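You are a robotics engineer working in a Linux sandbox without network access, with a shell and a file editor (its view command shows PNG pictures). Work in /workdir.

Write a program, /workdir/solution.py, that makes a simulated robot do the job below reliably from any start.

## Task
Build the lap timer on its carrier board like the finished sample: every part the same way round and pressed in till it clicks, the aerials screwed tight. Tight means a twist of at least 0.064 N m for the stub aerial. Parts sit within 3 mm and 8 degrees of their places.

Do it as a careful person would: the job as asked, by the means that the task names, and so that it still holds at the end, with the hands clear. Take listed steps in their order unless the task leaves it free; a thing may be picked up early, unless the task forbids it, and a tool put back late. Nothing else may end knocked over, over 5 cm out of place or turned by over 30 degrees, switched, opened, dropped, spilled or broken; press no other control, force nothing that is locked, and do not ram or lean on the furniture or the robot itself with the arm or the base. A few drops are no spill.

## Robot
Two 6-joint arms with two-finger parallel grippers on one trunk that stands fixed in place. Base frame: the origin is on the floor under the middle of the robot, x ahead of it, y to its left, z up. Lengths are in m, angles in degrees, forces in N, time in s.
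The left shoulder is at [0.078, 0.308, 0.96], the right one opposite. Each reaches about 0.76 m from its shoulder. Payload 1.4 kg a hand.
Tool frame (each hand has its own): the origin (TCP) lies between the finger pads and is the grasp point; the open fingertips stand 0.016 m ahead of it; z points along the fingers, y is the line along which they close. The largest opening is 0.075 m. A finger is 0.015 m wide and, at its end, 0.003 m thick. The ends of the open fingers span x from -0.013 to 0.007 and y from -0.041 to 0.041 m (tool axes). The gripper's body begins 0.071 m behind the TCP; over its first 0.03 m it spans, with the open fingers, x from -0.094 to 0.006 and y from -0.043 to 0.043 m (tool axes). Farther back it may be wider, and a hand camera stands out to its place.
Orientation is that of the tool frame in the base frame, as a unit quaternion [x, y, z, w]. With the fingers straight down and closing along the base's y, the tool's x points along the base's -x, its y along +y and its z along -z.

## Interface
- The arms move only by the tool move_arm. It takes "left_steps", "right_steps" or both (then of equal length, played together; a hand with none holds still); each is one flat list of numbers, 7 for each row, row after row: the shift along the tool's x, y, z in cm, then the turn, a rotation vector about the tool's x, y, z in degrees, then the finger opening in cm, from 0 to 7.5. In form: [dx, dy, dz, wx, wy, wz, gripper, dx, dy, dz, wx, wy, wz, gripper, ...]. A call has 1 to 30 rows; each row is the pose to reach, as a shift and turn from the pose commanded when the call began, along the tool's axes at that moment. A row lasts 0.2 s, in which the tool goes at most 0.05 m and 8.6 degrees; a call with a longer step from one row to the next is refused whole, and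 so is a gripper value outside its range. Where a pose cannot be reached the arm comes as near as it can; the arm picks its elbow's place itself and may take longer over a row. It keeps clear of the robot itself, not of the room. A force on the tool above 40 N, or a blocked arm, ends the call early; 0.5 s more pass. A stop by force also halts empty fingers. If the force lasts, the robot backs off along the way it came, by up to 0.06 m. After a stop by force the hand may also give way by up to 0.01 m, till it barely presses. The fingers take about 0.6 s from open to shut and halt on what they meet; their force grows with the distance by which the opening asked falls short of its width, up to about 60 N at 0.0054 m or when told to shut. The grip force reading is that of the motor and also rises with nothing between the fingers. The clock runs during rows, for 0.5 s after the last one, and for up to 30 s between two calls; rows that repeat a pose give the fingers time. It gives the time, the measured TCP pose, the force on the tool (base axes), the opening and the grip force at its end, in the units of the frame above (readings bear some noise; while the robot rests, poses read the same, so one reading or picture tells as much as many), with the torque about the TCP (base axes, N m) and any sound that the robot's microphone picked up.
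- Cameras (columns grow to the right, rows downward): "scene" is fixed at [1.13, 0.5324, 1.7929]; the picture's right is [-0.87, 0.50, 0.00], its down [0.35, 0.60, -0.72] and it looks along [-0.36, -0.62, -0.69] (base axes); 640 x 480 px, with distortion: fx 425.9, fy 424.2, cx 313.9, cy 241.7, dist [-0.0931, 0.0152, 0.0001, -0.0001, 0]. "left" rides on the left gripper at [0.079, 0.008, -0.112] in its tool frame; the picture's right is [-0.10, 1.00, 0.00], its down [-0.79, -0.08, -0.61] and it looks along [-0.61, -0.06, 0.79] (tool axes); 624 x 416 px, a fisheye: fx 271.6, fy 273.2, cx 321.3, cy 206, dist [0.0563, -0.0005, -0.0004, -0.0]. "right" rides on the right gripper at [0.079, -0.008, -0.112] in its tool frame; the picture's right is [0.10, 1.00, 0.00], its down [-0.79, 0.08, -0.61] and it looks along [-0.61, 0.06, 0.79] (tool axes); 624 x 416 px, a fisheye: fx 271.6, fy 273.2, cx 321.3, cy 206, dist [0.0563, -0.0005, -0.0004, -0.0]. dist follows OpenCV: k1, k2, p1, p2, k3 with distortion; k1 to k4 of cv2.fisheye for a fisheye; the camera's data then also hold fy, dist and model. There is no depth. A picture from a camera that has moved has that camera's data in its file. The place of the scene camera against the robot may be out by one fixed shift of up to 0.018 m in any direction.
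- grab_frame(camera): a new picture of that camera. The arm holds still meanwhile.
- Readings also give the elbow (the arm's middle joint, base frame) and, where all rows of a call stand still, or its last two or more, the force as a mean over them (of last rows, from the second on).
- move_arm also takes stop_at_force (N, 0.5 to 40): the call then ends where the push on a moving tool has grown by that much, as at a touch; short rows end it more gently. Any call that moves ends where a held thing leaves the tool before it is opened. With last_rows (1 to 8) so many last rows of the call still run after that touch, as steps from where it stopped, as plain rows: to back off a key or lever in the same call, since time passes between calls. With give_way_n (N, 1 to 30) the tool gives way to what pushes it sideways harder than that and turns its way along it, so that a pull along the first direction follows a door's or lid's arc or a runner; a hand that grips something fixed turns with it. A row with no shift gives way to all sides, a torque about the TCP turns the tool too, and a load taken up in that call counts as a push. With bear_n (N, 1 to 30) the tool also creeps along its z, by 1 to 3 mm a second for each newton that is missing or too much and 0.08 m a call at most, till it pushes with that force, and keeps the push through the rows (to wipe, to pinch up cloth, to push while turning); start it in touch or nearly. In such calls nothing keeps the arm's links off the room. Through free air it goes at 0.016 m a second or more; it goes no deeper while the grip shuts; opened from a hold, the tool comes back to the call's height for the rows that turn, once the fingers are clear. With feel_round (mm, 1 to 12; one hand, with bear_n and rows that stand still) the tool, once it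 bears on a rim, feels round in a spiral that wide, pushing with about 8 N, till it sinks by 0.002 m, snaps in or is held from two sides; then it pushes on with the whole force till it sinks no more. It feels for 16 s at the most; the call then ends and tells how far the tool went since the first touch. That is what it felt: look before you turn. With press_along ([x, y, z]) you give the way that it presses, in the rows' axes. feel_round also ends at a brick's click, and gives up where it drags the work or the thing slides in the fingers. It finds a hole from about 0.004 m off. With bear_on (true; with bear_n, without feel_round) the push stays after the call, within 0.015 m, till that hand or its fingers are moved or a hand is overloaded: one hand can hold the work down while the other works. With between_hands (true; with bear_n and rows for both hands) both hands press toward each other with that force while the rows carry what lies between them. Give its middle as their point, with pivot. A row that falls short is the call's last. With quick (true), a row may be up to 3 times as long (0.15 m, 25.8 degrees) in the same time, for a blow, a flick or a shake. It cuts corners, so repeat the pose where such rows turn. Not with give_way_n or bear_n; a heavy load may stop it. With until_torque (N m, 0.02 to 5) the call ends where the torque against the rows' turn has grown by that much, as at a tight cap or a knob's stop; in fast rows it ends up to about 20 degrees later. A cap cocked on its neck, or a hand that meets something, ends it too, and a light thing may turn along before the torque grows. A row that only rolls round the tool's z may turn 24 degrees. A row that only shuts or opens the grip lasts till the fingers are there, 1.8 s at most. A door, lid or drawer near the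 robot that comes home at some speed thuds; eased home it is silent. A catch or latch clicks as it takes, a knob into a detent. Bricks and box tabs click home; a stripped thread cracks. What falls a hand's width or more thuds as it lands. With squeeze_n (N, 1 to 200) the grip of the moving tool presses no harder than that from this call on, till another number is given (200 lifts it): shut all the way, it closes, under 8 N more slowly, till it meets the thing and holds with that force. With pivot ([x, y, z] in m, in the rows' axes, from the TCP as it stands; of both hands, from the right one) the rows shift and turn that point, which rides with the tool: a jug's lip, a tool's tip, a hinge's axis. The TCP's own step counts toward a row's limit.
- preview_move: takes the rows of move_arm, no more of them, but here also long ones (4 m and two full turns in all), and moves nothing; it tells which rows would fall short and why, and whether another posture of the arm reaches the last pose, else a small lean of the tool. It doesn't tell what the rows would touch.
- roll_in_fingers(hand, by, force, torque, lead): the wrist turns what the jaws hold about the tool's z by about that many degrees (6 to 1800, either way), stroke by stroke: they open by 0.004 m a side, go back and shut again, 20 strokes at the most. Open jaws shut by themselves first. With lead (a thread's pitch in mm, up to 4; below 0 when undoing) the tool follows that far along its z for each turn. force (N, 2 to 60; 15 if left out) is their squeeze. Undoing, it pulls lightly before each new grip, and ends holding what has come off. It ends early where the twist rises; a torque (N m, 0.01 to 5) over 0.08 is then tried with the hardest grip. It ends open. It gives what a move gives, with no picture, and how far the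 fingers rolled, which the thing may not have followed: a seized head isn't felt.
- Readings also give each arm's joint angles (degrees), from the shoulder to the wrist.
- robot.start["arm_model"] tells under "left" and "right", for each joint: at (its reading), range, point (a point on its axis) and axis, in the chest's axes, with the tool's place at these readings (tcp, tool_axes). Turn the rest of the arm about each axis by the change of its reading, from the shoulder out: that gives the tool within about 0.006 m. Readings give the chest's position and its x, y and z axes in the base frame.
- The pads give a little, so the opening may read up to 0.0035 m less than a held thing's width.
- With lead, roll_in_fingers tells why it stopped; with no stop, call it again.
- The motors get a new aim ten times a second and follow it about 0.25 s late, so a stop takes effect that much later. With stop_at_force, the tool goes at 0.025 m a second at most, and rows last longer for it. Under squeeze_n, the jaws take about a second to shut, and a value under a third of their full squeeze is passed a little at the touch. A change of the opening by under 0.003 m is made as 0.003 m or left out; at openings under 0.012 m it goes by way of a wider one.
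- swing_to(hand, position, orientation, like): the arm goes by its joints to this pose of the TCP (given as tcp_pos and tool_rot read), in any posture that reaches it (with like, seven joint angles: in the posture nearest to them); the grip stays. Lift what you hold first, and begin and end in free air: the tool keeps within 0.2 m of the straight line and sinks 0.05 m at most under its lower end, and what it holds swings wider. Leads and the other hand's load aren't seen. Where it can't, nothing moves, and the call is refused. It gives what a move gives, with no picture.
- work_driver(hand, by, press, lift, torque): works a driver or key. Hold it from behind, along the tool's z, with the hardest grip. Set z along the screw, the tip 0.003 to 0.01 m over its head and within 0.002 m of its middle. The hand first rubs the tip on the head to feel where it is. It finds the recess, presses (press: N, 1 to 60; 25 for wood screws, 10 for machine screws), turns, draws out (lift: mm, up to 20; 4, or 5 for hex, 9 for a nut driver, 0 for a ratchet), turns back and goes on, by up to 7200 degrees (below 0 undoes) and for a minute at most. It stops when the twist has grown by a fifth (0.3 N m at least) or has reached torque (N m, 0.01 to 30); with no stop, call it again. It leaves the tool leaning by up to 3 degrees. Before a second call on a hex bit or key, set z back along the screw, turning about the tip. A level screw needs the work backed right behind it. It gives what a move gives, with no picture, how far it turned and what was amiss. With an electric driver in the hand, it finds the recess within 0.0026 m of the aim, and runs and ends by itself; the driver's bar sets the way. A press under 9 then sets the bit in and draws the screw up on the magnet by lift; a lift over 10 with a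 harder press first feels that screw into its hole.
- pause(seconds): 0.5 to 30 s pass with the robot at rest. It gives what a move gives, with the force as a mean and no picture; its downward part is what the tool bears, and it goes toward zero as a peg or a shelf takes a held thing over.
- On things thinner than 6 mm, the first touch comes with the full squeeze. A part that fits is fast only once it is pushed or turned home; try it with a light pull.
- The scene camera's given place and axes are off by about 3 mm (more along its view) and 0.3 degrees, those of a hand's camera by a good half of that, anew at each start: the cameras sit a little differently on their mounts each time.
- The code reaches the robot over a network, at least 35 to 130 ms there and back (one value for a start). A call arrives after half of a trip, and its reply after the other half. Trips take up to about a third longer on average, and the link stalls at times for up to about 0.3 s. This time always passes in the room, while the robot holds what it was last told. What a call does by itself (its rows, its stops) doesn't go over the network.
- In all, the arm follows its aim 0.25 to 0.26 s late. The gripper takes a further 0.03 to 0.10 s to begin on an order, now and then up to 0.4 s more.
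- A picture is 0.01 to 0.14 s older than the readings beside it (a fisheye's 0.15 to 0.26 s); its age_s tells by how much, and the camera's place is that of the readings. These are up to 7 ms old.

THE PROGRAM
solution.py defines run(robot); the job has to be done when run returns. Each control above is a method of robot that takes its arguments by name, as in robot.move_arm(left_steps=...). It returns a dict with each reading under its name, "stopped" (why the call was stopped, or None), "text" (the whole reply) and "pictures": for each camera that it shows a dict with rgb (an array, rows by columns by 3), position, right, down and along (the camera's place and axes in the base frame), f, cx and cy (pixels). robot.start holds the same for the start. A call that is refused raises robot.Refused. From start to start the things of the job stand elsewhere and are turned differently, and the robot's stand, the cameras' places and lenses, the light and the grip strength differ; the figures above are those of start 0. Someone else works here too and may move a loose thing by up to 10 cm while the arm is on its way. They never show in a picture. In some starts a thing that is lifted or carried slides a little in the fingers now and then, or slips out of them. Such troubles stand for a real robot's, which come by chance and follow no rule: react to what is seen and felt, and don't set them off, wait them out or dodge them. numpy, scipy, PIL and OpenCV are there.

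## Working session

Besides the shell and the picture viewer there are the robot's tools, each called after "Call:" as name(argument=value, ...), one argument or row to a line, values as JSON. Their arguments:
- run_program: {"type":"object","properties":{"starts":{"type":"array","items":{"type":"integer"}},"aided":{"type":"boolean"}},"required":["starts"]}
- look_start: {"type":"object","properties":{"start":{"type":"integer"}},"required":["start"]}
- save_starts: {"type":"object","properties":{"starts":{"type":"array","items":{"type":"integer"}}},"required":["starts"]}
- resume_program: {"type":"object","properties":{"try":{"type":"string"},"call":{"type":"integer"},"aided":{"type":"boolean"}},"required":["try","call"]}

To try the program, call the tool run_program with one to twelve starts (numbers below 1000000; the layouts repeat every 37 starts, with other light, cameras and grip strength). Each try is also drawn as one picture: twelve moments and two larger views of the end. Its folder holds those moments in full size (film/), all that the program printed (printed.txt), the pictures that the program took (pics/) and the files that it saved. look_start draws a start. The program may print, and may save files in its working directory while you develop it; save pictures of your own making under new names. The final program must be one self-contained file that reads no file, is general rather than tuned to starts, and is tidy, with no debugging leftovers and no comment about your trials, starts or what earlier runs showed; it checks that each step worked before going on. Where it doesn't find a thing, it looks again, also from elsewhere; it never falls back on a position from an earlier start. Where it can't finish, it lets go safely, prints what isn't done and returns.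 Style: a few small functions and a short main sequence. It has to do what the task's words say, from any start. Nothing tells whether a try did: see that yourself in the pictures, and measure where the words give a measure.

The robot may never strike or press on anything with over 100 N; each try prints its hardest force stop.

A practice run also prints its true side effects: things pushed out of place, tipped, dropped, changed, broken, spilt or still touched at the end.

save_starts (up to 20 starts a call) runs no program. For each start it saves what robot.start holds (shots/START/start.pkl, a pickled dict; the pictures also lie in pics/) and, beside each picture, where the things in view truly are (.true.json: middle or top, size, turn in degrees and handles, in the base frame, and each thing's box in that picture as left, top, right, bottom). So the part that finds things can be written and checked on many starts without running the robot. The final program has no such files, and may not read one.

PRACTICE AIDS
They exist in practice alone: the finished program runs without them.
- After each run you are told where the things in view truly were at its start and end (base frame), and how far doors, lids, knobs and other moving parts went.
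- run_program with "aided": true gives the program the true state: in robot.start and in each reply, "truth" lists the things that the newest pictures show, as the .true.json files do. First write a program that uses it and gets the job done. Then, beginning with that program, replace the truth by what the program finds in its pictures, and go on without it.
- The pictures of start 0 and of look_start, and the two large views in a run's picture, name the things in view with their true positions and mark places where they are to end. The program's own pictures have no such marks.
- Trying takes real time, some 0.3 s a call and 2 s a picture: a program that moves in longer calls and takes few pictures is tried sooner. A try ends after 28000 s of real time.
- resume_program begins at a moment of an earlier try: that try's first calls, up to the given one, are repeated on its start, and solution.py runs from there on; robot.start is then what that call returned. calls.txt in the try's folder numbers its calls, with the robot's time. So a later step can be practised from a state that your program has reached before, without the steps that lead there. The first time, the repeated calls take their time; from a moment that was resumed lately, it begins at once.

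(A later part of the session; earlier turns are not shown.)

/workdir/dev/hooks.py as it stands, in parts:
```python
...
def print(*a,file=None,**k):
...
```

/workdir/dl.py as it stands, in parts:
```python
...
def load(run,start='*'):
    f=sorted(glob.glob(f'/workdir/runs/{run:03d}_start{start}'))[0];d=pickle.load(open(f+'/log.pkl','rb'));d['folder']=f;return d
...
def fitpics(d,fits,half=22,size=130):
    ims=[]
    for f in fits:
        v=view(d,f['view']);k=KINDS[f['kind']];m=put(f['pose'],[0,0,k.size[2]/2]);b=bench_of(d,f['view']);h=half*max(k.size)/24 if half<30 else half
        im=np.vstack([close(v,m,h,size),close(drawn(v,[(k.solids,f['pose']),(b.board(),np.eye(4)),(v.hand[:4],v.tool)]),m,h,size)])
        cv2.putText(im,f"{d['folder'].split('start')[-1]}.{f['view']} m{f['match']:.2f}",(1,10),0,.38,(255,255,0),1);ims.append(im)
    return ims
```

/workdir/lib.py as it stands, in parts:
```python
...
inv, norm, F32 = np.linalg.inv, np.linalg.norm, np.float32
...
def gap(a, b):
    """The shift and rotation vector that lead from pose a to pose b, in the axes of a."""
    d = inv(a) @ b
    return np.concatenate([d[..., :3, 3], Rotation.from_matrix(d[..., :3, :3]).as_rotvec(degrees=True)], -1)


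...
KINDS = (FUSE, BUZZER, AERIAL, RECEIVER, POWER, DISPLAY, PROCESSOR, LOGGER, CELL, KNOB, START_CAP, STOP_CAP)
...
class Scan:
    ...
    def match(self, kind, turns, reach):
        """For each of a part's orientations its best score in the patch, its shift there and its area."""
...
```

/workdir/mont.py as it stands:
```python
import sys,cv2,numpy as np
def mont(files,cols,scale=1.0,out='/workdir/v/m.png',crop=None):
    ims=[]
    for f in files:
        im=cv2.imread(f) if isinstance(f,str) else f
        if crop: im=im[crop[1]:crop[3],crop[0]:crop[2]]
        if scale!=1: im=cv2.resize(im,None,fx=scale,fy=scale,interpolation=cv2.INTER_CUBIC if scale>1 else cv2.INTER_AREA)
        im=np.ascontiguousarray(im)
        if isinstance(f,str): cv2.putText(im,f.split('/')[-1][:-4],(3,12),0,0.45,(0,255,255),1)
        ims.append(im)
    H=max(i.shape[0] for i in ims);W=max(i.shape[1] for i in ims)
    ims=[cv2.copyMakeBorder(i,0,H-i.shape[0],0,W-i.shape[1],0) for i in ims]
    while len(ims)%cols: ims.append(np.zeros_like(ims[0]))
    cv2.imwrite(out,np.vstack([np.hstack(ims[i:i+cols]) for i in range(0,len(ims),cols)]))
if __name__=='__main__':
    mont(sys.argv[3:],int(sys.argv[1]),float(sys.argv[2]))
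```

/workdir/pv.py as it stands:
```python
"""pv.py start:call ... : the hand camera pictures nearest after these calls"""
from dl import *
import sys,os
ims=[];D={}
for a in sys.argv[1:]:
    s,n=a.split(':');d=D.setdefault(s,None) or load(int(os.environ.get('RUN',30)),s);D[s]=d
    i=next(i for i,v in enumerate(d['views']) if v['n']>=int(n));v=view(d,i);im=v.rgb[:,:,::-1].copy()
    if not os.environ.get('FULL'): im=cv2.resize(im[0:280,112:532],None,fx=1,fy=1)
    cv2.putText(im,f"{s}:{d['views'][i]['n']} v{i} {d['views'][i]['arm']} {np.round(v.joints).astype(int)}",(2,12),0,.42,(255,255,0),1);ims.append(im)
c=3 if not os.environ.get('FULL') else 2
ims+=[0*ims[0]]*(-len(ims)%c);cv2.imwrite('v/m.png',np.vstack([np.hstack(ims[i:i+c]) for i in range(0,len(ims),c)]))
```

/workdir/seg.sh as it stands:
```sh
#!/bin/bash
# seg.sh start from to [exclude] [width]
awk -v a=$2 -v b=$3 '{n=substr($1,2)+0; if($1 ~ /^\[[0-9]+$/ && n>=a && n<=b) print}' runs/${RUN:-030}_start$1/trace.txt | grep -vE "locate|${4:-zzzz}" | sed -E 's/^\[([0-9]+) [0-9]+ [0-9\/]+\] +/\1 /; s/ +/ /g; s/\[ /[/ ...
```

```bash
cd /workdir; export OMP_NUM_THREADS=1 OPENBLAS_NUM_THREADS=1; cat dl.py; cat src/c_vision.py | sed -n 95,291p
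```

```text
from lib import *
import pickle,glob,json,common_dev
from mont import mont
np.set_printoptions(precision=2,suppress=True,linewidth=170,legacy='1.25')
_L={}
def lens_of(folder,arm):
    if (folder,arm) not in _L:
        j=json.load(open(sorted(glob.glob(f'{folder}/pics/*_{arm}.json'))[0]));j['rgb']=np.zeros((416,624,3));_L[folder,arm]=Lens(j)
    return _L[folder,arm]
def load(run,start='*'):
    f=sorted(glob.glob(f'/workdir/runs/{run:03d}_start{start}'))[0];d=pickle.load(open(f+'/log.pkl','rb'));d['folder']=f;return d
def view(d,i):
    v=d['views'][i];f=d['folder'];fs=sorted(x for x in glob.glob(f+'/pics/*.png') if '/000_' not in x)
    fs.sort(key=lambda x:int(x.split('/')[-1].split('_')[0]))
    return View(cv2.imread(fs[i-len(d['views'])] if i>=0 else fs[i])[:,:,::-1].copy(),lens_of(f,v['arm']),v['camera'],v['mount'],v['opening'],v['joints'])
def ortho(v,x0,x1,y0,y1,z,res,grid=0):
    X,Y=np.meshgrid(np.arange(x1,x0,-res),np.arange(y1,y0,-res),indexing='ij')
    uv=v.pixel(np.stack([X,Y,0*X+z],-1)).astype(F32);im=cv2.remap(v.rgb[:,:,::-1].copy(),uv,None,cv2.INTER_CUBIC)
    if grid:
        for x in np.arange(np.ceil(x0/grid)*grid,x1,grid):
            for y in np.arange(np.ceil(y0/grid)*grid,y1,grid): cv2.circle(im,(int((y1-y)/res),int((x1-x)/res)),2 if x%100==0 and y%100==0 else 1,(255,255,0),-1)
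    return im
def close(v,P,half=25,size=150):
    z=np.array(P,float)-origin(v.camera);z/=norm(z);x=np.cross(z,[0,0,1]);x/=norm(x);y=np.cross(z,x);k=np.linspace(-half,half,size)
    uv=v.pixel(P+k[None,:,None]*x+k[:,None,None]*y).astype(F32);return cv2.remap(v.rgb[:,:,::-1].copy(),uv,None,cv2.INTER_CUBIC)
def drawn(v,bodies,alpha=1):
    w=np.s_[0:416,0:624];D=Drawing(v.lens,[(s,inv(v.camera)@p) for s,p in bodies],w);R=mean4(D.colours[D.face]);a=mean4((D.face>0).astype(F32))[...,None]
    return View(np.clip(R if alpha==1 else v.rgb*(1-a*alpha)+R*a*alpha,0,255).astype(np.uint8),v.lens,v.camera,v.mount,v.opening,v.joints)
class FakeRobot:
    Refused=ValueError
    def swing_to(s,**k): raise ValueError
    def __init__(s,d):
        st=int(d['folder'].split('start')[-1]);s.start=common_dev.start(st%37)
def rig_of(d):
    rig=Rig(FakeRobot(d));rig.base=d['base']
    for a in rig.arms: a.errors=np.r_[d['errors'][a.name],0,0][:17];a.tcp_sightings=d['tcp'][a.name];rig.sightings[a]=list(d['sightings'][a.name])
    return rig
NAMES={'video receiver module':RECEIVER,'green processor module':PROCESSOR,'purple logger module':LOGGER,'blue display module':DISPLAY,'red power module':POWER,'round buzzer':BUZZER,'yellow fuse':FUSE,'round cell':CELL,'stub aerial':AERIAL,'red key cap':STOP_CAP,'green key cap':START_CAP,'menu knob':KNOB}
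def centre_of(v):
    c=v.camera;r=(c@turn('x',19))[:3,2];return origin(c)-origin(c)[2]*r/r[2]
def parts_of(L): return [Part(KINDS[k],*p) for k,*p in L]
FURN=height_map([TABLE,LEDGE,*FIXTURES])
def bench_of(d,i):
    v=d['views'][i];b=Bench.__new__(Bench);b.loose,b.fitted=parts_of(v['loose']),parts_of(v['fitted']);P=lambda x:x if np.ndim(x)>1 else at(*x);b.missed=[];b.tray=moved(P(v['tray']),TRAY);b.carrier=v.get('carrier',np.eye(4));b.failures=[];b.furniture=FURN;b.mat=moved(P(v.get('mat',(0,0,0))),MAT);b.rig=type('R',(),{})();b.update();return b
def fitpics(d,fits,half=22,size=130):
    ims=[]
    for f in fits:
        v=view(d,f['view']);k=KINDS[f['kind']];m=put(f['pose'],[0,0,k.size[2]/2]);b=bench_of(d,f['view']);h=half*max(k.size)/24 if half<30 else half
        im=np.vstack([close(v,m,h,size),close(drawn(v,[(k.solids,f['pose']),(b.board(),np.eye(4)),(v.hand[:4],v.tool)]),m,h,size)])
        cv2.putText(im,f"{d['folder'].split('start')[-1]}.{f['view']} m{f['match']:.2f}",(1,10),0,.38,(255,255,0),1);ims.append(im)
    return ims
            palette = np.zeros((sorts.max() + 1, 3), F32)
            palette[sorts.ravel()] = self.colours
            inside, outside = usable & (sort.min(2) > 0), usable & (sort.max(2) == 0)
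            if inside.any():
                palette *= np.clip(image[inside].mean(0) / mean4(palette[sort])[inside].mean(0), .6, 1.8).mean()
            if outside.any():
                palette[0] = np.median(image[outside], 0)
        seen = sort[usable].ravel()
        counts = np.bincount(seen, minlength=len(palette))
        covers = [blur(mean4((sort == k).astype(F32)), sigma) for k in sorted({0, *np.flatnonzero(counts > 12000)})]

        def painted():
            drawn = blur(mean4(palette[sort]), sigma)
            rest = image - drawn
            for cover in covers:
                pure = cover ** 4 * usable
                drawn += (cover / (blur(pure, 5 * sigma) + .01))[..., None] * blur(rest * pure[..., None], 5 * sigma)
            return drawn

        rest = np.clip(image - painted(), -50, 50)[usable]
        sums = np.stack([np.bincount(seen, np.repeat(rest[:, c], 4), len(palette)) for c in range(3)], 1)
        palette = palette + (sums / (counts[:, None] + 20)).astype(F32)
        return painted(), palette


@dataclass
class View:
    """A hand camera's picture with the camera's pose, the jaws' opening and the joints' readings."""
    rgb: np.ndarray
    lens: Lens
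    camera: np.ndarray
    mount: np.ndarray
    opening: float
    joints: np.ndarray
    information: np.ndarray = None  # what the carrier tells of the camera's pose, where it shows

    def __post_init__(self):
        self.hand = hand_solids(self.opening)
        self.clear = self.beside(self.hand)
        self.beyond_tips = self.beside(self.hand[4:])

    def beside(self, solids):
        """The pixels that these pieces of the hand leave free."""
        hidden = np.zeros(self.rgb.shape[:2], np.uint8)
        for solid in solids:
            outline = self.lens.pixel(put(inv(self.mount), solid.corners)).round().astype(np.int32)
            cv2.fillConvexPoly(hidden, cv2.convexHull(outline), 1)
        hidden[int(self.lens.pixel(put(inv(self.mount), [6, 0, -66]))[1]):] = 1
        return (grow(hidden, 3) == 0) & self.lens.lit

    @property
    def tool(self):
        return self.camera @ inv(self.mount)

    def pixel(self, points):
        return self.lens.pixel(put(inv(self.camera), points))

    def shows(self, solids):
        columns, rows = self.pixel(corners(solids)).T
        return map_coordinates(np.uint8(self.clear), [rows, columns], order=0).mean() > .85


def edge_equations(view, bodies, sigma, palette, usable):
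    """Normal equations for the step of the first body that brings its drawn edges onto the picture's."""
    solids, pose = bodies[0]
    window = view.lens.window(put(pose, corners(solids)), 8)
    drawing, usable = Drawing(view.lens, bodies, window), usable[window]
    image = blur(view.rgb[window].astype(F32), np.sqrt(sigma ** 2 - .45))
    drawn, palette = drawing.paint(image, usable, sigma, palette)
    body = drawing.body[drawing.face]
    own, other = (cv2.dilate(np.where(mine, drawing.nearness, 0).max(2), None, iterations=int(sigma + more))
                  for mine, more in ((body == 0, .6), (body > 0, 1.2)))
    slope = np.stack([cv2.Sobel(drawn, -1, a, 1 - a, scale=1 / 8) for a in (1, 0)], -1)
    edge = usable & (own > other * .985) & ((slope ** 2).sum((2, 3)) > 9)
    if edge.sum() < 20:
        return np.zeros((6, 6)), np.zeros(6), palette, 0.0
    points = put(inv(pose), drawing.rays[:, edge].mean(2).T / own[edge][:, None])
    pixels = view.lens.pixel(put(pose, points))
    flow = np.stack([view.lens.pixel(put(pose @ step(d), points)) - pixels for d in np.eye(6) * 1e-3], -1) * 1e3
    rest = image - drawn
    trust = 1 / (1 + blur((rest ** 2).sum(2), 1.5)[edge] / 500)
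    weight = trust / (60 * sigma)
    rows = (slope[edge] @ flow * weight[:, None, None]).reshape(-1, 6)
    return rows.T @ rows, -rows.T @ (rest[edge] * weight[:, None]).ravel(), palette, float((trust ** 2).mean())


def align(view, solids, pose, guess, prior, others=(), sigmas=(2, 2, 1.3, 1.3, .9, .9, .9)):
    """Refines a body's pose. The prior is the guess's inverse covariance, in the body's axes.

    Gives the pose, the information that the picture adds and how well the edges agree (0 to 1).
    """
    eye, palette = inv(view.camera), None
    others = [(view.hand[:4], inv(view.mount))] + [(s, eye @ p) for s, p in others]
    for sigma in sigmas:
        matrix, pull, palette, agreement = edge_equations(view, [(solids, eye @ pose), *others], sigma, palette,
                                                          view.beyond_tips)
        pose = pose @ step(np.linalg.solve(matrix + prior, pull + prior @ gap(pose, guess)))
    return pose, matrix, agreement


def match_patches(view, solids, reach, size):
    """Corrects the camera's pose roughly by seeking patches of the drawn solids. Gives how many agree."""
    lens, pose = view.lens, inv(view.camera)
    window = lens.window(put(pose, corners(solids)), 4)
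    drawing = Drawing(lens, [(solids, pose)], window)
    drawn = blur(mean4(drawing.colours[drawing.face]), 1.2)
    image = cv2.copyMakeBorder(blur(view.rgb.astype(F32), 1), *[reach] * 4, cv2.BORDER_REPLICATE)
    drawn, image = drawn - blur(drawn, 5), (image - blur(image, 5))[window[0].start:, window[1].start:]
    points, pixels = [], []
    for y in range(0, drawn.shape[0] - size + 1, size // 2):
        for x in range(0, drawn.shape[1] - size + 1, size // 2):
            patch, middle = np.s_[y:y + size, x:x + size], (y + size // 2, x + size // 2)
            if drawing.face[middle].min() and view.clear[window][patch].mean() > .85 and drawn[patch].std() > 8:
                field_of_search = image[y:y + size + 2 * reach, x:x + size + 2 * reach]
                _, best, _, place = cv2.minMaxLoc(cv2.matchTemplate(field_of_search, drawn[patch], cv2.TM_CCOEFF_NORMED))
                pixel = np.array([window[1].start + middle[1], window[0].start + middle[0]])
                if best > .45:
                    points.append(put(view.camera, lens.ray(pixel) / drawing.nearness[middle].mean()))
                    pixels.append(pixel + place - reach)
    if len(points) < 5:
        return 0

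    def misses(change):
        return lens.pixel(put(pose @ step(change), points)) - pixels

    change = np.zeros(6)
    for scale in (reach / 4, 1.5):
        change = least_squares(lambda c: np.r_[misses(c).ravel(), c * np.repeat([.07, .3], 3)], change,
                               loss='cauchy', f_scale=scale).x
    view.camera = inv(pose @ step(change))
    return int((norm(misses(change), axis=1) < 2.5).sum())


def register(view, solids, others=(), reaches=(16,), doubt=3.0):
    """Fixes the camera's pose by the carrier in its picture. Gives the fit's information, or None."""
    before = view.camera
    agreeing = min(match_patches(view, solids, reach, 24 + reach // 3) for reach in reaches)
    start, view.camera = before @ inv(view.camera), before
    if agreeing < 10:
        return None
    prior = spread(*[doubt] * 3, *[doubt / 4] * 3, pose=before)
    pose, information, _ = align(view, solids, start, np.eye(4), prior, others, (1.5, 1.1, .9, .9))
    view.camera = inv(pose) @ before
    return information


def likeness(view, solids, pose, scenery, reach=0):
    """How well the drawn body correlates with the picture where it fits best, and the pose that puts it there."""
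    eye = inv(view.camera)
    window = view.lens.window(put(eye @ pose, corners(solids)), 4)
    bodies = [(solids, eye @ pose), (view.hand[:4], inv(view.mount))] + [(s, eye @ p) for s, p in scenery]
    drawing = Drawing(view.lens, bodies, window)
    upward = np.where(drawing.body == 0, drawing.normals @ pose[2, :3], drawing.normals[:, 2]).clip(0, 1)[:, None]
    drawn = tones(blur(mean4((drawing.colours * (SIDE_LIGHT + upward * np.subtract(1, SIDE_LIGHT)))[drawing.face]), 1))
    own = grow(np.uint8((drawing.body[drawing.face] == 0).any(2)), 3).astype(F32) * view.clear[window]
    wider = tuple(slice(part.start, part.stop + 2 * reach) for part in window)
    seen, usable = (cv2.copyMakeBorder(image, *[reach] * 4, cv2.BORDER_CONSTANT)[wider]
                    for image in (tones(blur(view.rgb.astype(F32), .6)), view.clear.astype(F32)))

    def total(image, template):
        return cv2.matchTemplate(usable * image, own * template, cv2.TM_CCORR).astype(float)

    count, products, powers = total(1, 1) + 1e-3, 0, np.zeros((2, 1, 1))
    for a, b in zip(np.moveaxis(seen - seen.mean((0, 1)), -1, 0), np.moveaxis(drawn - drawn.mean((0, 1)), -1, 0)):
        sums = total(a, 1), total(1, b)
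        products = products + total(a, b) - sums[0] * sums[1] / count
        powers = powers + np.array([total(a * a, 1), total(1, b * b)]) - np.square(sums) / count
    scores = products / np.sqrt(np.abs(powers.prod(0)) + 1) * np.minimum(count / (.7 * own.sum() + 1), 1)
    row, column = np.unravel_index(scores.argmax(), scores.shape)
    middle = put(eye @ pose, corners(solids).mean(0))
    shift = view.lens.ray(view.lens.pixel(middle) + [column - reach, row - reach]) * norm(middle) - middle
    return scores.max(), at(*view.camera[:3, :3] @ shift) @ pose


def finger_offset(view, mount):
    """Where the TCP is in the camera's frame, from the edges of the open fingers."""
    grey, eye = blur(view.rgb.astype(F32).mean(2), .7), inv(mount)
    z, across, rows = np.arange(14, -37, -2.), np.arange(-9, 9.01, .1), []
    front, back, thick = (np.interp(-z, -FINGER[:, 0], column) for column in FINGER.T[1:])
    for side in (1, -1):
        outer = np.c_[front, side * (view.opening / 2 + thick), z]
        inner = np.c_[back, np.full(len(z), side * (view.opening / 2 + .5)), z][:11]
        for edge, way in ((put(eye, outer), side), (put(eye, inner), -side)):
            pixels = view.lens.pixel(edge)
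            normal = np.gradient(pixels, axis=0)[:, ::-1] * [1, -1]
            normal *= np.sign(normal[:, :1]) * way / norm(normal, axis=1, keepdims=True)
            lines = pixels[:, None] + normal[:, None] * across[:, None]
            shade = map_coordinates(grey, [lines[..., 1], lines[..., 0]])
            rise = (shade[:, 10:] - shade[:, :-10]) / (shade[:, :-10] + 20)
            rise *= np.minimum.accumulate(shade, 1)[:, :-10] < 70
            flow = [((view.lens.pixel(edge + d) - pixels) * normal).sum(1) * 10 for d in np.eye(3) * .1]
            rows.append(np.stack([across[5:-5][rise.argmax(1)], *flow], 1) * np.clip(rise.max(1) / .4, 0, 1)[:, None])
    rows = np.concatenate(rows)
    fit = least_squares(lambda x: np.r_[rows[:, 1:] @ x - rows[:, 0], x * .15], np.zeros(3), loss='cauchy', f_scale=.4)
    return origin(eye) + fit.x
```

```bash
cd /workdir; export OMP_NUM_THREADS=1 OPENBLAS_NUM_THREADS=1; cat > a19.py <<'E'
"""in-hand fits where a freer guess won"""
from dl import *
import itertools,sys
ims=[];tot=0
for f in sorted(glob.glob('runs/030_start*')):
    d=load(30,f.split('start')[1]);
    for v,G in itertools.groupby(d['fits'],lambda x:x['view']):
        G=list(G)
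        if len(G)==4 and len({g['kind'] for g in G})==1 and norm(gap(G[0]['guess'],G[1]['guess']))<1e-3:
            tot+=1;best=G[0]
            for g in G[1:]:
                if g['match']>max(best['match']+.1,.5): best=g
            if best is not G[0]:
                ch=gap(G[0]['guess'],best['pose'])
                print(f[-3:],d['views'][v]['n'],KINDS[best['kind']].name,'%.2f -> %.2f'%(G[0]['match'],best['match']),np.round(ch,1))
                a,b=fitpics(d,[G[0],best],size=104);im=np.vstack([a,b[104:]]);cv2.putText(im,str(d['views'][v]['n']),(1,100),0,.38,(255,255,0),1);ims.append(im)
print(tot,len(ims))
c=14;ims+=[0*ims[0]]*(-len(ims)%c);cv2.imwrite('v/m.png',np.vstack([np.hstack(ims[i:i+c]) for i in range(0,len(ims),c)]))
E
python a19.py
```

```text
562 1037 display 0.49 -> 0.67 [ 1.9  0.4 -4.6 -0.  14.4 -0. ]
567 1106 display 0.41 -> 0.71 [-0.2 -0.1 -6.  -0.3 20.2  0.1]
567 1184 display 0.52 -> 0.64 [-6.8 -0.1 -2.6 -0.7 17.4  0. ]
567 1189 display 0.58 -> 0.73 [ 10.1   0.3   4.4   0.2 -14.8  -0. ]
569 1353 power module 0.60 -> 0.74 [ 2.5  1.  -3.7  0.1 10.9 -0.4]
571 1421 cell 0.42 -> 0.53 [-9.  -0.2  7.7  0.3 12.4  0.1]
574 546 stub aerial 0.59 -> 0.71 [ 1.6 -0.  -1.6 -0.  -1.1  0. ]
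574 997 menu knob 0.52 -> 0.68 [-0.6  0.1 -0.7  2.  10.7  0.1]
574 1007 menu knob 0.49 -> 0.65 [ 0.9 -0.1 -0.9  1.7  8.6 -0.1]
581 797 video receiver 0.55 -> 0.75 [  4.3  -0.4  -0.2   0.7 -14.7  -1.2]
581 1224 menu knob 0.55 -> 0.73 [  0.8  -3.4   2.  -13.9  -3.2   0. ]
585 1187 menu knob 0.37 -> 0.54 [-0.9  1.  -0.6 12.3  7.1 -0.1]
585 1194 menu knob 0.38 -> 0.51 [ 0.3 -0.6  2.7 10.8  6.2 -0.1]
588 991 menu knob 0.39 -> 0.55 [-5.   2.6 -9.2  2.5  4.   0.1]
134 14
```

View /workdir/v/m.png

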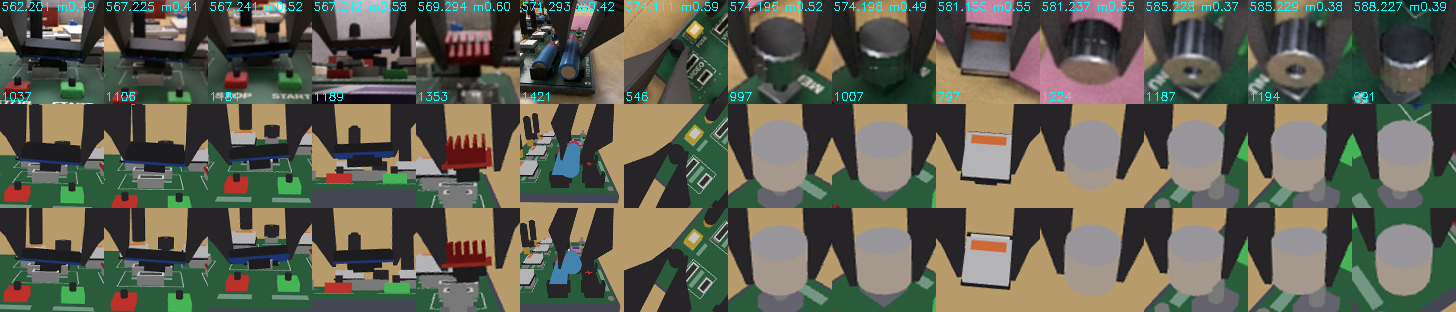

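```bash
cd /workdir; export OMP_NUM_THREADS=1 OPENBLAS_NUM_THREADS=1; cat > a20.py <<'E'
from dl import *
import itertools,sys
ims=[]
for a in sys.argv[1:]:
    s,n=a.split(':');d=load(30,s);vi=next(i for i,v in enumerate(d['views']) if v['n']>=int(n))
    G=[g for g in d['fits'] if g['view']==vi];best=max(G,key=lambda g:g['match'])
    a,b=fitpics(d,[G[0],best],half=18,size=260);ims.append(np.vstack([a,b[260:]]))
cv2.imwrite('v/m.png',np.hstack(ims))
E
python a20.py 562:1037 567:1106 567:1184 579:1003 581:917
```

```text
(no output)
```

View /workdir/v/m.png

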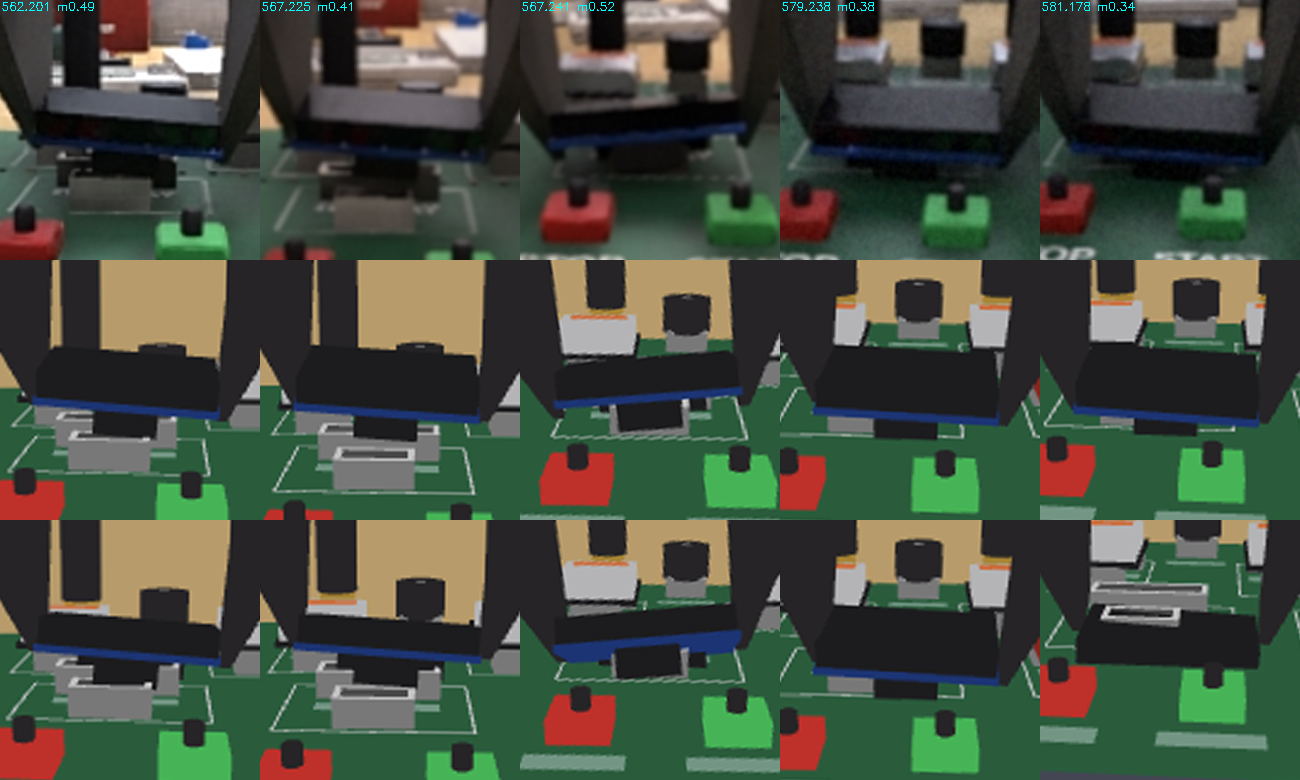

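```bash
cd /workdir; cat > a21.py <<'E'
import re,glob,sys,collections,numpy as np
R=collections.defaultdict(list)
for f in sorted(glob.glob('runs/030_start*/trace.txt')):
    kind=None;cur=None
    for l in open(f):
        m=re.match(r'\[(\d+) (\d+) (\d+)/(\d+)\] +(.*)',l)
        if not m: continue
        n,r=m.group(1),m.group(5)
        V=[np.array(x.split(),float) for x in re.findall(r'\[([-\d\. e+]+)\]',r)]
        if r.startswith('take '): kind=r[5:].split(' [')[0]
        elif r.startswith('ON '):
            cur=[V[1][2]-float(r.split('want z')[1]),'-'];R[kind].append(cur)
        elif r.startswith('PUSH') and cur and r.split()[1] in('21','28'): cur[1]='!' if r.split()[2]=='True' else 'x'
        elif r.startswith('SITS') and cur and kind=='stub aerial': cur[1]='!' if 'True' in r else 'x';cur=None
for k,L in R.items(): print(k,' '.join('%.1f%s'%tuple(c) for c in sorted(L)))
E
python a21.py
```

```text
fuse -2.4x -1.8- -1.2x -1.0! -0.9! -0.9! -0.8! -0.7! -0.7- -0.6! -0.4!
buzzer -2.9x -2.7! -1.1x -1.1x -0.8- -0.4x -0.3! -0.2x -0.1! 0.0x 0.3! 1.5!
stub aerial -12.2! -10.0x -6.1! -5.9x -5.7! -5.5! -1.5! -1.5! -1.5! -1.5! -1.4! -1.4! -1.3! -1.1! -0.9! -0.9x -0.8! -0.7x -0.6! -0.6! -0.6x -0.5! -0.5! -0.5! -0.5! -0.5x -0.5x -0.4! -0.4! -0.4! -0.4! -0.4! -0.4x -0.4x -0.3! -0.3! -0.3! -0.3! -0.3! -0.3! -0.3! -0.2! -0.2! -0.2! -0.2! -0.2x -0.1! -0.1x 0.0! 0.1! 0.2! 0.2! 1.9! 3.8! 5.5- 7.6x 9.6x 9.7x 10.1x 11.2x 12.1x 13.5x 14.1x 22.9x 25.6x
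video receiver -2.9! -2.0! -1.8! -1.5! -1.4! -1.4! -1.3! -1.3! -1.2! -1.2! -1.1! -1.1x -1.0! -1.0x -0.9! -0.8! -0.8x -0.8! -0.7! -0.7! -0.7! -0.7- -0.6! -0.6x -0.5! -0.5! -0.5- -0.4! -0.4! -0.3! -0.3! -0.2! -0.2! -0.2! -0.1! -0.1! -0.1! -0.1! 0.0! 0.0! 0.0! 0.0! 0.0! 0.1! 0.1! 0.2! 0.3! 0.3! 0.4! 0.5! 0.5x 6.6-
power module -7.9x -4.0! -3.1! -3.1! -2.8x -2.6x -2.1! -2.0! -1.7- -1.5! -1.5x -1.2- -0.8! -0.8x -0.7! -0.2! -0.1! 0.0- 1.0! 7.3-
display -11.2- -9.8- -9.6- -8.9! -8.4x -8.0! -7.2! -6.8- -6.0x -4.5x -3.9! -2.3! -2.0- -1.8- -1.8x -1.6! -1.4! -1.3! -1.1! -1.0! -0.8!
processor -1.8! -1.7! -0.7! -0.7! -0.6! -0.4! -0.4x -0.1! 0.0x 0.3! 0.9!
logger -4.4! -2.1- -1.3! -1.3x -1.2! -1.2- -0.9! -0.8- -0.7! -0.7- -0.6! -0.6- -0.5x -0.5x -0.4! -0.3x -0.2! -0.2- -0.1! -0.1! 0.1! 0.1- 0.6x
green key cap -6.4x -4.3! -3.6x -2.6! -2.4x -2.2! -1.9x -1.6! -1.4! -1.4x -0.8! -0.7! -0.5x -0.2x -0.2x -0.2x
red key cap -4.3! -4.1! -2.4! -2.3! -2.3x -1.9!
menu knob -10.2- -9.3! -9.2- -9.1- -7.9- -5.5! -5.4- -4.9- -4.9x -4.1- -4.0- -3.3x -3.2! -3.0x -2.9x -2.5- -2.5- -2.1x -1.9x -1.5! -1.2x -0.8- -0.4x 1.0x 1.1-
```

```bash
cd /workdir; cat > a22.py <<'E'
import re,glob,sys,collections,numpy as np
R=collections.defaultdict(list);M=[]
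for f in sorted(glob.glob('runs/030_start*/trace.txt')+glob.glob('runs/029_start*/trace.txt')):
    kind=None;cur=None;rev=False
    for l in open(f):
        m=re.match(r'\[(\d+) (\d+) (\d+)/(\d+)\] +(.*)',l)
        if not m: continue
        n,r=m.group(1),m.group(5)
        V=[np.array(x.split(),float) for x in re.findall(r'\[([-\d\. e+]+)\]',r)]
        if r.startswith('take '): kind=r[5:].split(' [')[0];cur=None
        elif r.startswith('INSTALL'): cur=None
        elif r.startswith('SITS True') and cur is None: cur=[f[6:8]+f[14:17]+'@'+n,V[0],''];R[kind].append(cur)
        elif r.startswith('PUSH 30') and cur: cur[2]+='P'+r.split()[2][0]
        elif r.startswith('SCREWED') and cur: cur[2]+='S'+r.split()[1][0]
        elif r.startswith('REVIEW') and cur: cur[2]+='R'+r.split()[1][0]
        elif r.startswith('TROUBLE') and cur: cur[2]+='t'
        elif 'snap' in r and cur: cur[2]+='*'
        elif r.startswith('lower 12 0') and '030' in f: M.append(np.abs(V[0]).max())
np.set_printoptions(precision=1,suppress=True)
for k,L in R.items(): print(k,'; '.join('%s%s%s'%(c[0],c[1],c[2][:10]) for c in sorted(L,key=lambda c:c[1][0])).replace('  ',' '))
print(np.percentile(M,[50,80,90,95,97,99]),len(M))
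E
python a22.py
```

```text
green key cap 29511@136[0.5 0.1 0.6]*PFRTPFRTP; 29483@116[ 4.7 -10.6  1.3]PFRFtt
red key cap 29483@213[ 0.6 -0.4 0.9]*PT; 30574@980[ 0.9 -0.1 1. ]*
buzzer 30574@129[0.6 2.7 3.8]*PT; 29483@248[0.9 1.1 0.7]*PT; 29508@272[1. 1.6 0.5]*PT; 30581@113[1.1 2. 2.8]*PT; 30588@109[1.2 1.9 0.3]*PT; 30577@128[1.6 0.2 0.8]*; 30567@113[2.5 1.8 3.2]*PT; 30571@151[2.5 3.1 3.8]*PT; 29511@320[4.1 3.4 2.3]*PT
stub aerial 30572@434[0.1 2.1 0.6]tRFt; 29493@374[0.2 2.4 0.5]ST; 29494@321[0.2 2.3 0.2]ST; 30572@788[0.3 2.1 0.4]ST; 30581@301[0.3 2.3 0.2]ST; 30581@441[0.3 2.3 0.6]ST; 29495@236[0.4 2.1 0.1]ST; 29504@265[0.4 2.3 1.1]ST; 29504@438[0.4 2.7 0.8]ST; 30577@360[0.4 2.5 0. ]tttttt; 30579@147[0.4 2. 0.8]ST; 30585@151[0.4 2.5 0.5]ST; 29516@312[0.5 2.1 0.1]ST; 30562@351[0.5 2.4 0.3]ST; 30585@448[0.5 2.6 1. ]tST; 30588@160[0.5 2.3 0.6]ST; 29508@526[0.6 2.3 0.4]ST; 29515@352[0.6 2.3 0.2]ST; 30566@168[0.6 2.1 0.1]ST; 30571@362[0.6 2.1 0.3]RTtRTtST; 30572@942[0.6 2.3 0.5]ST; 29508@323[0.7 2.3 0.7]ST; 30566@642[0.7 2.4 0.4]ST; 30569@315[0.7 2. 0.6]ST; 30574@424[0.7 2.4 0.1]ST; 29497@240[0.8 2.2 0.1]ST; 29511@387[0.8 2.2 1. ]ST; 29516@489[0.8 2.4 0.4]ST; 30567@348[0.8 2.2 1. ]ST; 30571@772[0.8 2.1 0.2]ST; 29515@531[0.9 2.7 0.7]ST; 30567@749[1. 2.5 0.4]ST; 29483@299[1.1 2.2 0.3]ST; 29483@482[1.1 2.4 0.4]ST; 30566@320[1.1 2.2 0.6]ST; 30579@408[1.1 2.3 0.3]RTtRTtRFtt; 29497@411[1.2 2. 0.2]ST; 30562@706[1.2 2.6 0.3]ST; 30571@186[1.2 2.1 0.2]ST; 30579@537[1.2 2.5 0.6]ST; 30585@293[1.2 2.5 0.3]ST; 30562@164[1.3 2.1 0.2]ST; 30577@167[1.3 2.3 0.4]tRTtSFRF; 30581@149[1.3 2.5 0.3]ST; 29490@374[1.4 2.2 0.2]ST; 30562@534[1.4 2.2 0.4]ST; 30566@472[1.4 2.3 0.2]ST; 30588@397[1.4 2. 0.2]ST; 30588@291[1.5 2.1 0.4]ST; 30585@615[1.7 2.2 0.2]ST; 30567@158[1.8 2.3 0.3]ST; 30574@302[ 1.8 -0.8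 0.7]ST; 30574@546[ 1.8 -0.7 0.5]ST; 29490@547[1.9 1. 0.8]ST; 30567@558[1.9 1.9 0.3]ST; 30581@596[1.9 2.2 0.2]ST; 30574@180[ 2.4 -0.5 0.9]ST; 29493@196[2.6 2.3 0.5]ST; 30569@648[2.6 2.4 0.9]ST; 30571@566[2.8 2. 0.1]ST; 30569@929[ 3.7 -5.1 1.5]RFtttttttt; 29495@522[ 3.8 -0.  1.3]; 30572@262[3.9 2. 1.3]ST; 30579@348[4.4 0.3 1.9]RFtt; 30569@573[4.9 0.5 1.7]RFtt
fuse 29497@205[1.6 2.7 1.9]*PT; 30562@89[1.7 1.7 1.6]*PT; 30566@85[2.8 0.6 0.5]*PT
processor 29511@523[0.9 4.6 0.5]*PT; 30581@981[1.9 2.5 0.2]*PT; 29508@431[2.2 4.4 0.7]*PT
display 30562@1044[2.7 1.6 1.9]PFRF; 30567@1202[ 4.7 -0.1 0.6]PFRFtttttt
cell 30562@1288[1.2 1.2 0.4]*PT
power module 30572@1284[0.5 4.4 1.9]PFRF; 30569@1376[1.2 0. 0.4]
video receiver 30572@1103[1.2 2.9 1. ]*PT
menu knob 30574@1052[ 0.5 -0.5 1. ]*PT; 30585@1364[1.6 4.1 3. ]RTPFRTPFRT; 30585@1239[ 2.8 -2.2 3.1]PFRTPFRTPF
[ 1.2  1.9  2.9  6.3  9.  21.7] 927
```

```bash
cd /workdir; export OMP_NUM_THREADS=1 OPENBLAS_NUM_THREADS=1; ./seg.sh 588 481 556 "lag" 210; echo; ./seg.sh 571 42 60 "lag" 210; ./seg.sh 579 1 60 "lag" 250 | grep -iE "fuse|SEARCH"; RUN=30 python pv.py 588:483 588:486 588:494 588:496 588:510 588:518 588:521 571:44 571:48 571:54 571:56 571:58
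```

```text
481 INSTALL stub aerial [58. 81. 5.9]
484 scan v98 [83.4 221.9 -5.3] ['stub aerial [84.3 226.7 -5.4] yaw -93 tilt 90 q0.48', 'red key cap [35.1 203.2 3.8] yaw -17 tilt 0 q1.10']
484 take stub aerial [84.3 226.7 -5.4] yaw -93 tilt 90 q0.48 left p45 y-3 l0 cost 37.6
489 ABANDON w0.0 [72.1 224.6 5.3]
492 TROUBLE the hand does not hold the stub aerial squarely 
494 scan v100 [81.6 224.6 -6.2] ['red key cap [35.4 202.8 3.8] yaw -22 tilt 0 q1.00']
496 scan v101 [81.6 224.6 -6.2] ['green key', 'red key c']
496 TROUBLE the stub aerial is not where it was 
496 SEARCH stub aerial 2
498 scan v102 [10. 260. 0.] ['cell', 'green key', 'red key c']
500 scan v103 [10. 145. 0.] ['red key c', 'cell']
502 scan v104 [10. 375. 0.] ['cell', 'green key']
504 scan v105 [-110. 260. 0.] ['cell', 'menu knob', 'cell']
506 scan v106 [10. 30. 0.] ['video rec']
508 scan v107 [-110. 145. 0.] ['cell']
510 scan v108 [-110. 375. 0.] ['cell', 'stub aeri', 'stub aeri', 'stub aeri', 'menu knob']
512 scan v109 [-156.4 362.4 -25.6] ['stub aerial [-134.7 360.3 -25.5] yaw 4 tilt 90 q0.34', 'stub aerial [-81.5 361.2 -25.6] yaw 180 tilt 90 q0.43', 'video receiver [-175.5 366.7 -17.9] yaw 89 tilt 100 q0.31']
512 TROUBLE the stub aerial cannot be reached where it lies 
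514 scan v110 [16.9 361.9 -25.6] []
516 scan v111 [16.9 361.9 -25.6] ['green key']
516 TROUBLE the stub aerial is not where it was 
518 scan v112 [-81.5 361.2 -25.6] ['stub aerial [-56.3 360.9 -25.8] yaw -1 tilt 90 q0.48', 'processor [-92.6 356.1 -8. ] yaw -89 tilt 90 q0.30', 'stub aerial [-4.2 360.6 -25.8] yaw 179 tilt 90 q0.34']
518 take stub aerial [-56.3 360.9 -25.8] yaw -1 tilt 90 q0.48 left p15 y89 l0 cost 68.2
523 ABANDON w0.0 [-55. 361.8 -12.3]
526 TROUBLE the hand does not hold the stub aerial squarely 
528 scan v114 [-4.2 360.6 -25.8] []
530 scan v115 [-4.2 360.6 -25.8] ['cell', 'green key']
530 TROUBLE the stub aerial is not where it was 
532 scan v116 [-134.7 360.3 -25.5] ['stub aerial [-154.4 360.7 -25.6] yaw 4 tilt 90 q0.43', 'stub aerial [-99.7 361.9 -25.6] yaw -0 tilt 90 q0.42']
532 TROUBLE the stub aerial cannot be reached where it lies 
534 scan v117 [-99.7 361.9 -25.6] ['stub aerial [-131.4 362. -25.7] yaw 179 tilt 90 q0.32']
534 BLOCKER stub aerial [-154.4 360.7 -25.6] yaw 4 tilt 90 q0.43 66.55987930297852
536 scan v118 [-154.4 360.7 -25.6] []
538 scan v119 [-154.4 360.7 -25.6] ['menu knob', 'stub aeri', 'stub aeri', 'stub aeri']
538 TROUBLE the stub aerial is not where it was 
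540 scan v120 [-146.6 361.5 -25.8] ['stub aerial [-127.9 360.3 -25.5] yaw 180 tilt 90 q0.49', 'stub aerial [-72.4 359.8 -25.6] yaw 179 tilt 90 q0.44']
540 take stub aerial [-127.9 360.3 -25.5] yaw 180 tilt 90 q0.49 left p15 y90 l-0 cost 67.9
543 ABANDON w58.8 [-128.8 356. 12.7]
546 TROUBLE the stub aerial does not lie as it did 
548 scan v122 [-122. 360.5 -25.6] []
550 scan v123 [-122. 360.5 -25.6] ['menu knob', 'stub aeri', 'stub aeri']
550 TROUBLE the stub aerial is not where it was 
552 scan v124 [-32.3 360.6 -25.5] ['video receiver [-82.7 366.7 -17.8] yaw 90 tilt 97 q0.33', 'video receiver [-48.9 367.8 -17.8] yaw 90 tilt 93 q0.41']
554 scan v125 [-32.3 360.6 -25.5] ['cell']
554 TROUBLE the stub aerial is not where it was 
556 scan v126 [-120.2 361.2 -25.6] []

42 scan v18 [-110. 30. 0.] ['cell', 'video rec', 'logger', 'stub aeri']
42 scan v18 [-90. 160. 0.] ['cell', 'menu knob', 'stub aeri', 'red key c', 'stub aeri', 'stub aeri']
42 scan v18 [-80. 280. 0.] ['menu knob', 'stub aeri', 'red key c', 'green key', 'stub aeri', 'stub aeri']
42 scan v18 [10. 230. 0.] ['cell', 'red key c', 'green key', 'stub aeri', 'stub aeri']
42 INSTALL fuse [58. 54. 0.]
45 scan v19 [-3.2 -193.5 -5.6] ['processor [-62.4 -162.3 1.4] yaw -69 tilt 2 q0.55', 'video receiver [31.6 -146.6 -5. ] yaw -127 tilt 0 q0.90', 'fuse [-2.1 -193.4 -5.5] yaw 130 tilt 74 q0.62']
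45 take fuse [-2.1 -193.4 -5.5] yaw 130 tilt 74 q0.62 left p44 y-44 l-21 cost 85.6
49 ABANDON w22.6 [-14.8 -177.8 23. ]
52 TROUBLE the fuse does not lie as it did 
54 scan v21 [-4.3 -194.5 -5.8] []
56 scan v22 [-4.3 -194.5 -5.8] ['processor', 'video rec', 'video rec', 'video rec']
56 TROUBLE the fuse is not where it was 
56 SEARCH fuse 2
59 scan v23 [10. -200. 0.] ['processor', 'video rec']
42 INSTALL fuse [58. 54. 0.]
42 SEARCH fuse 0
```

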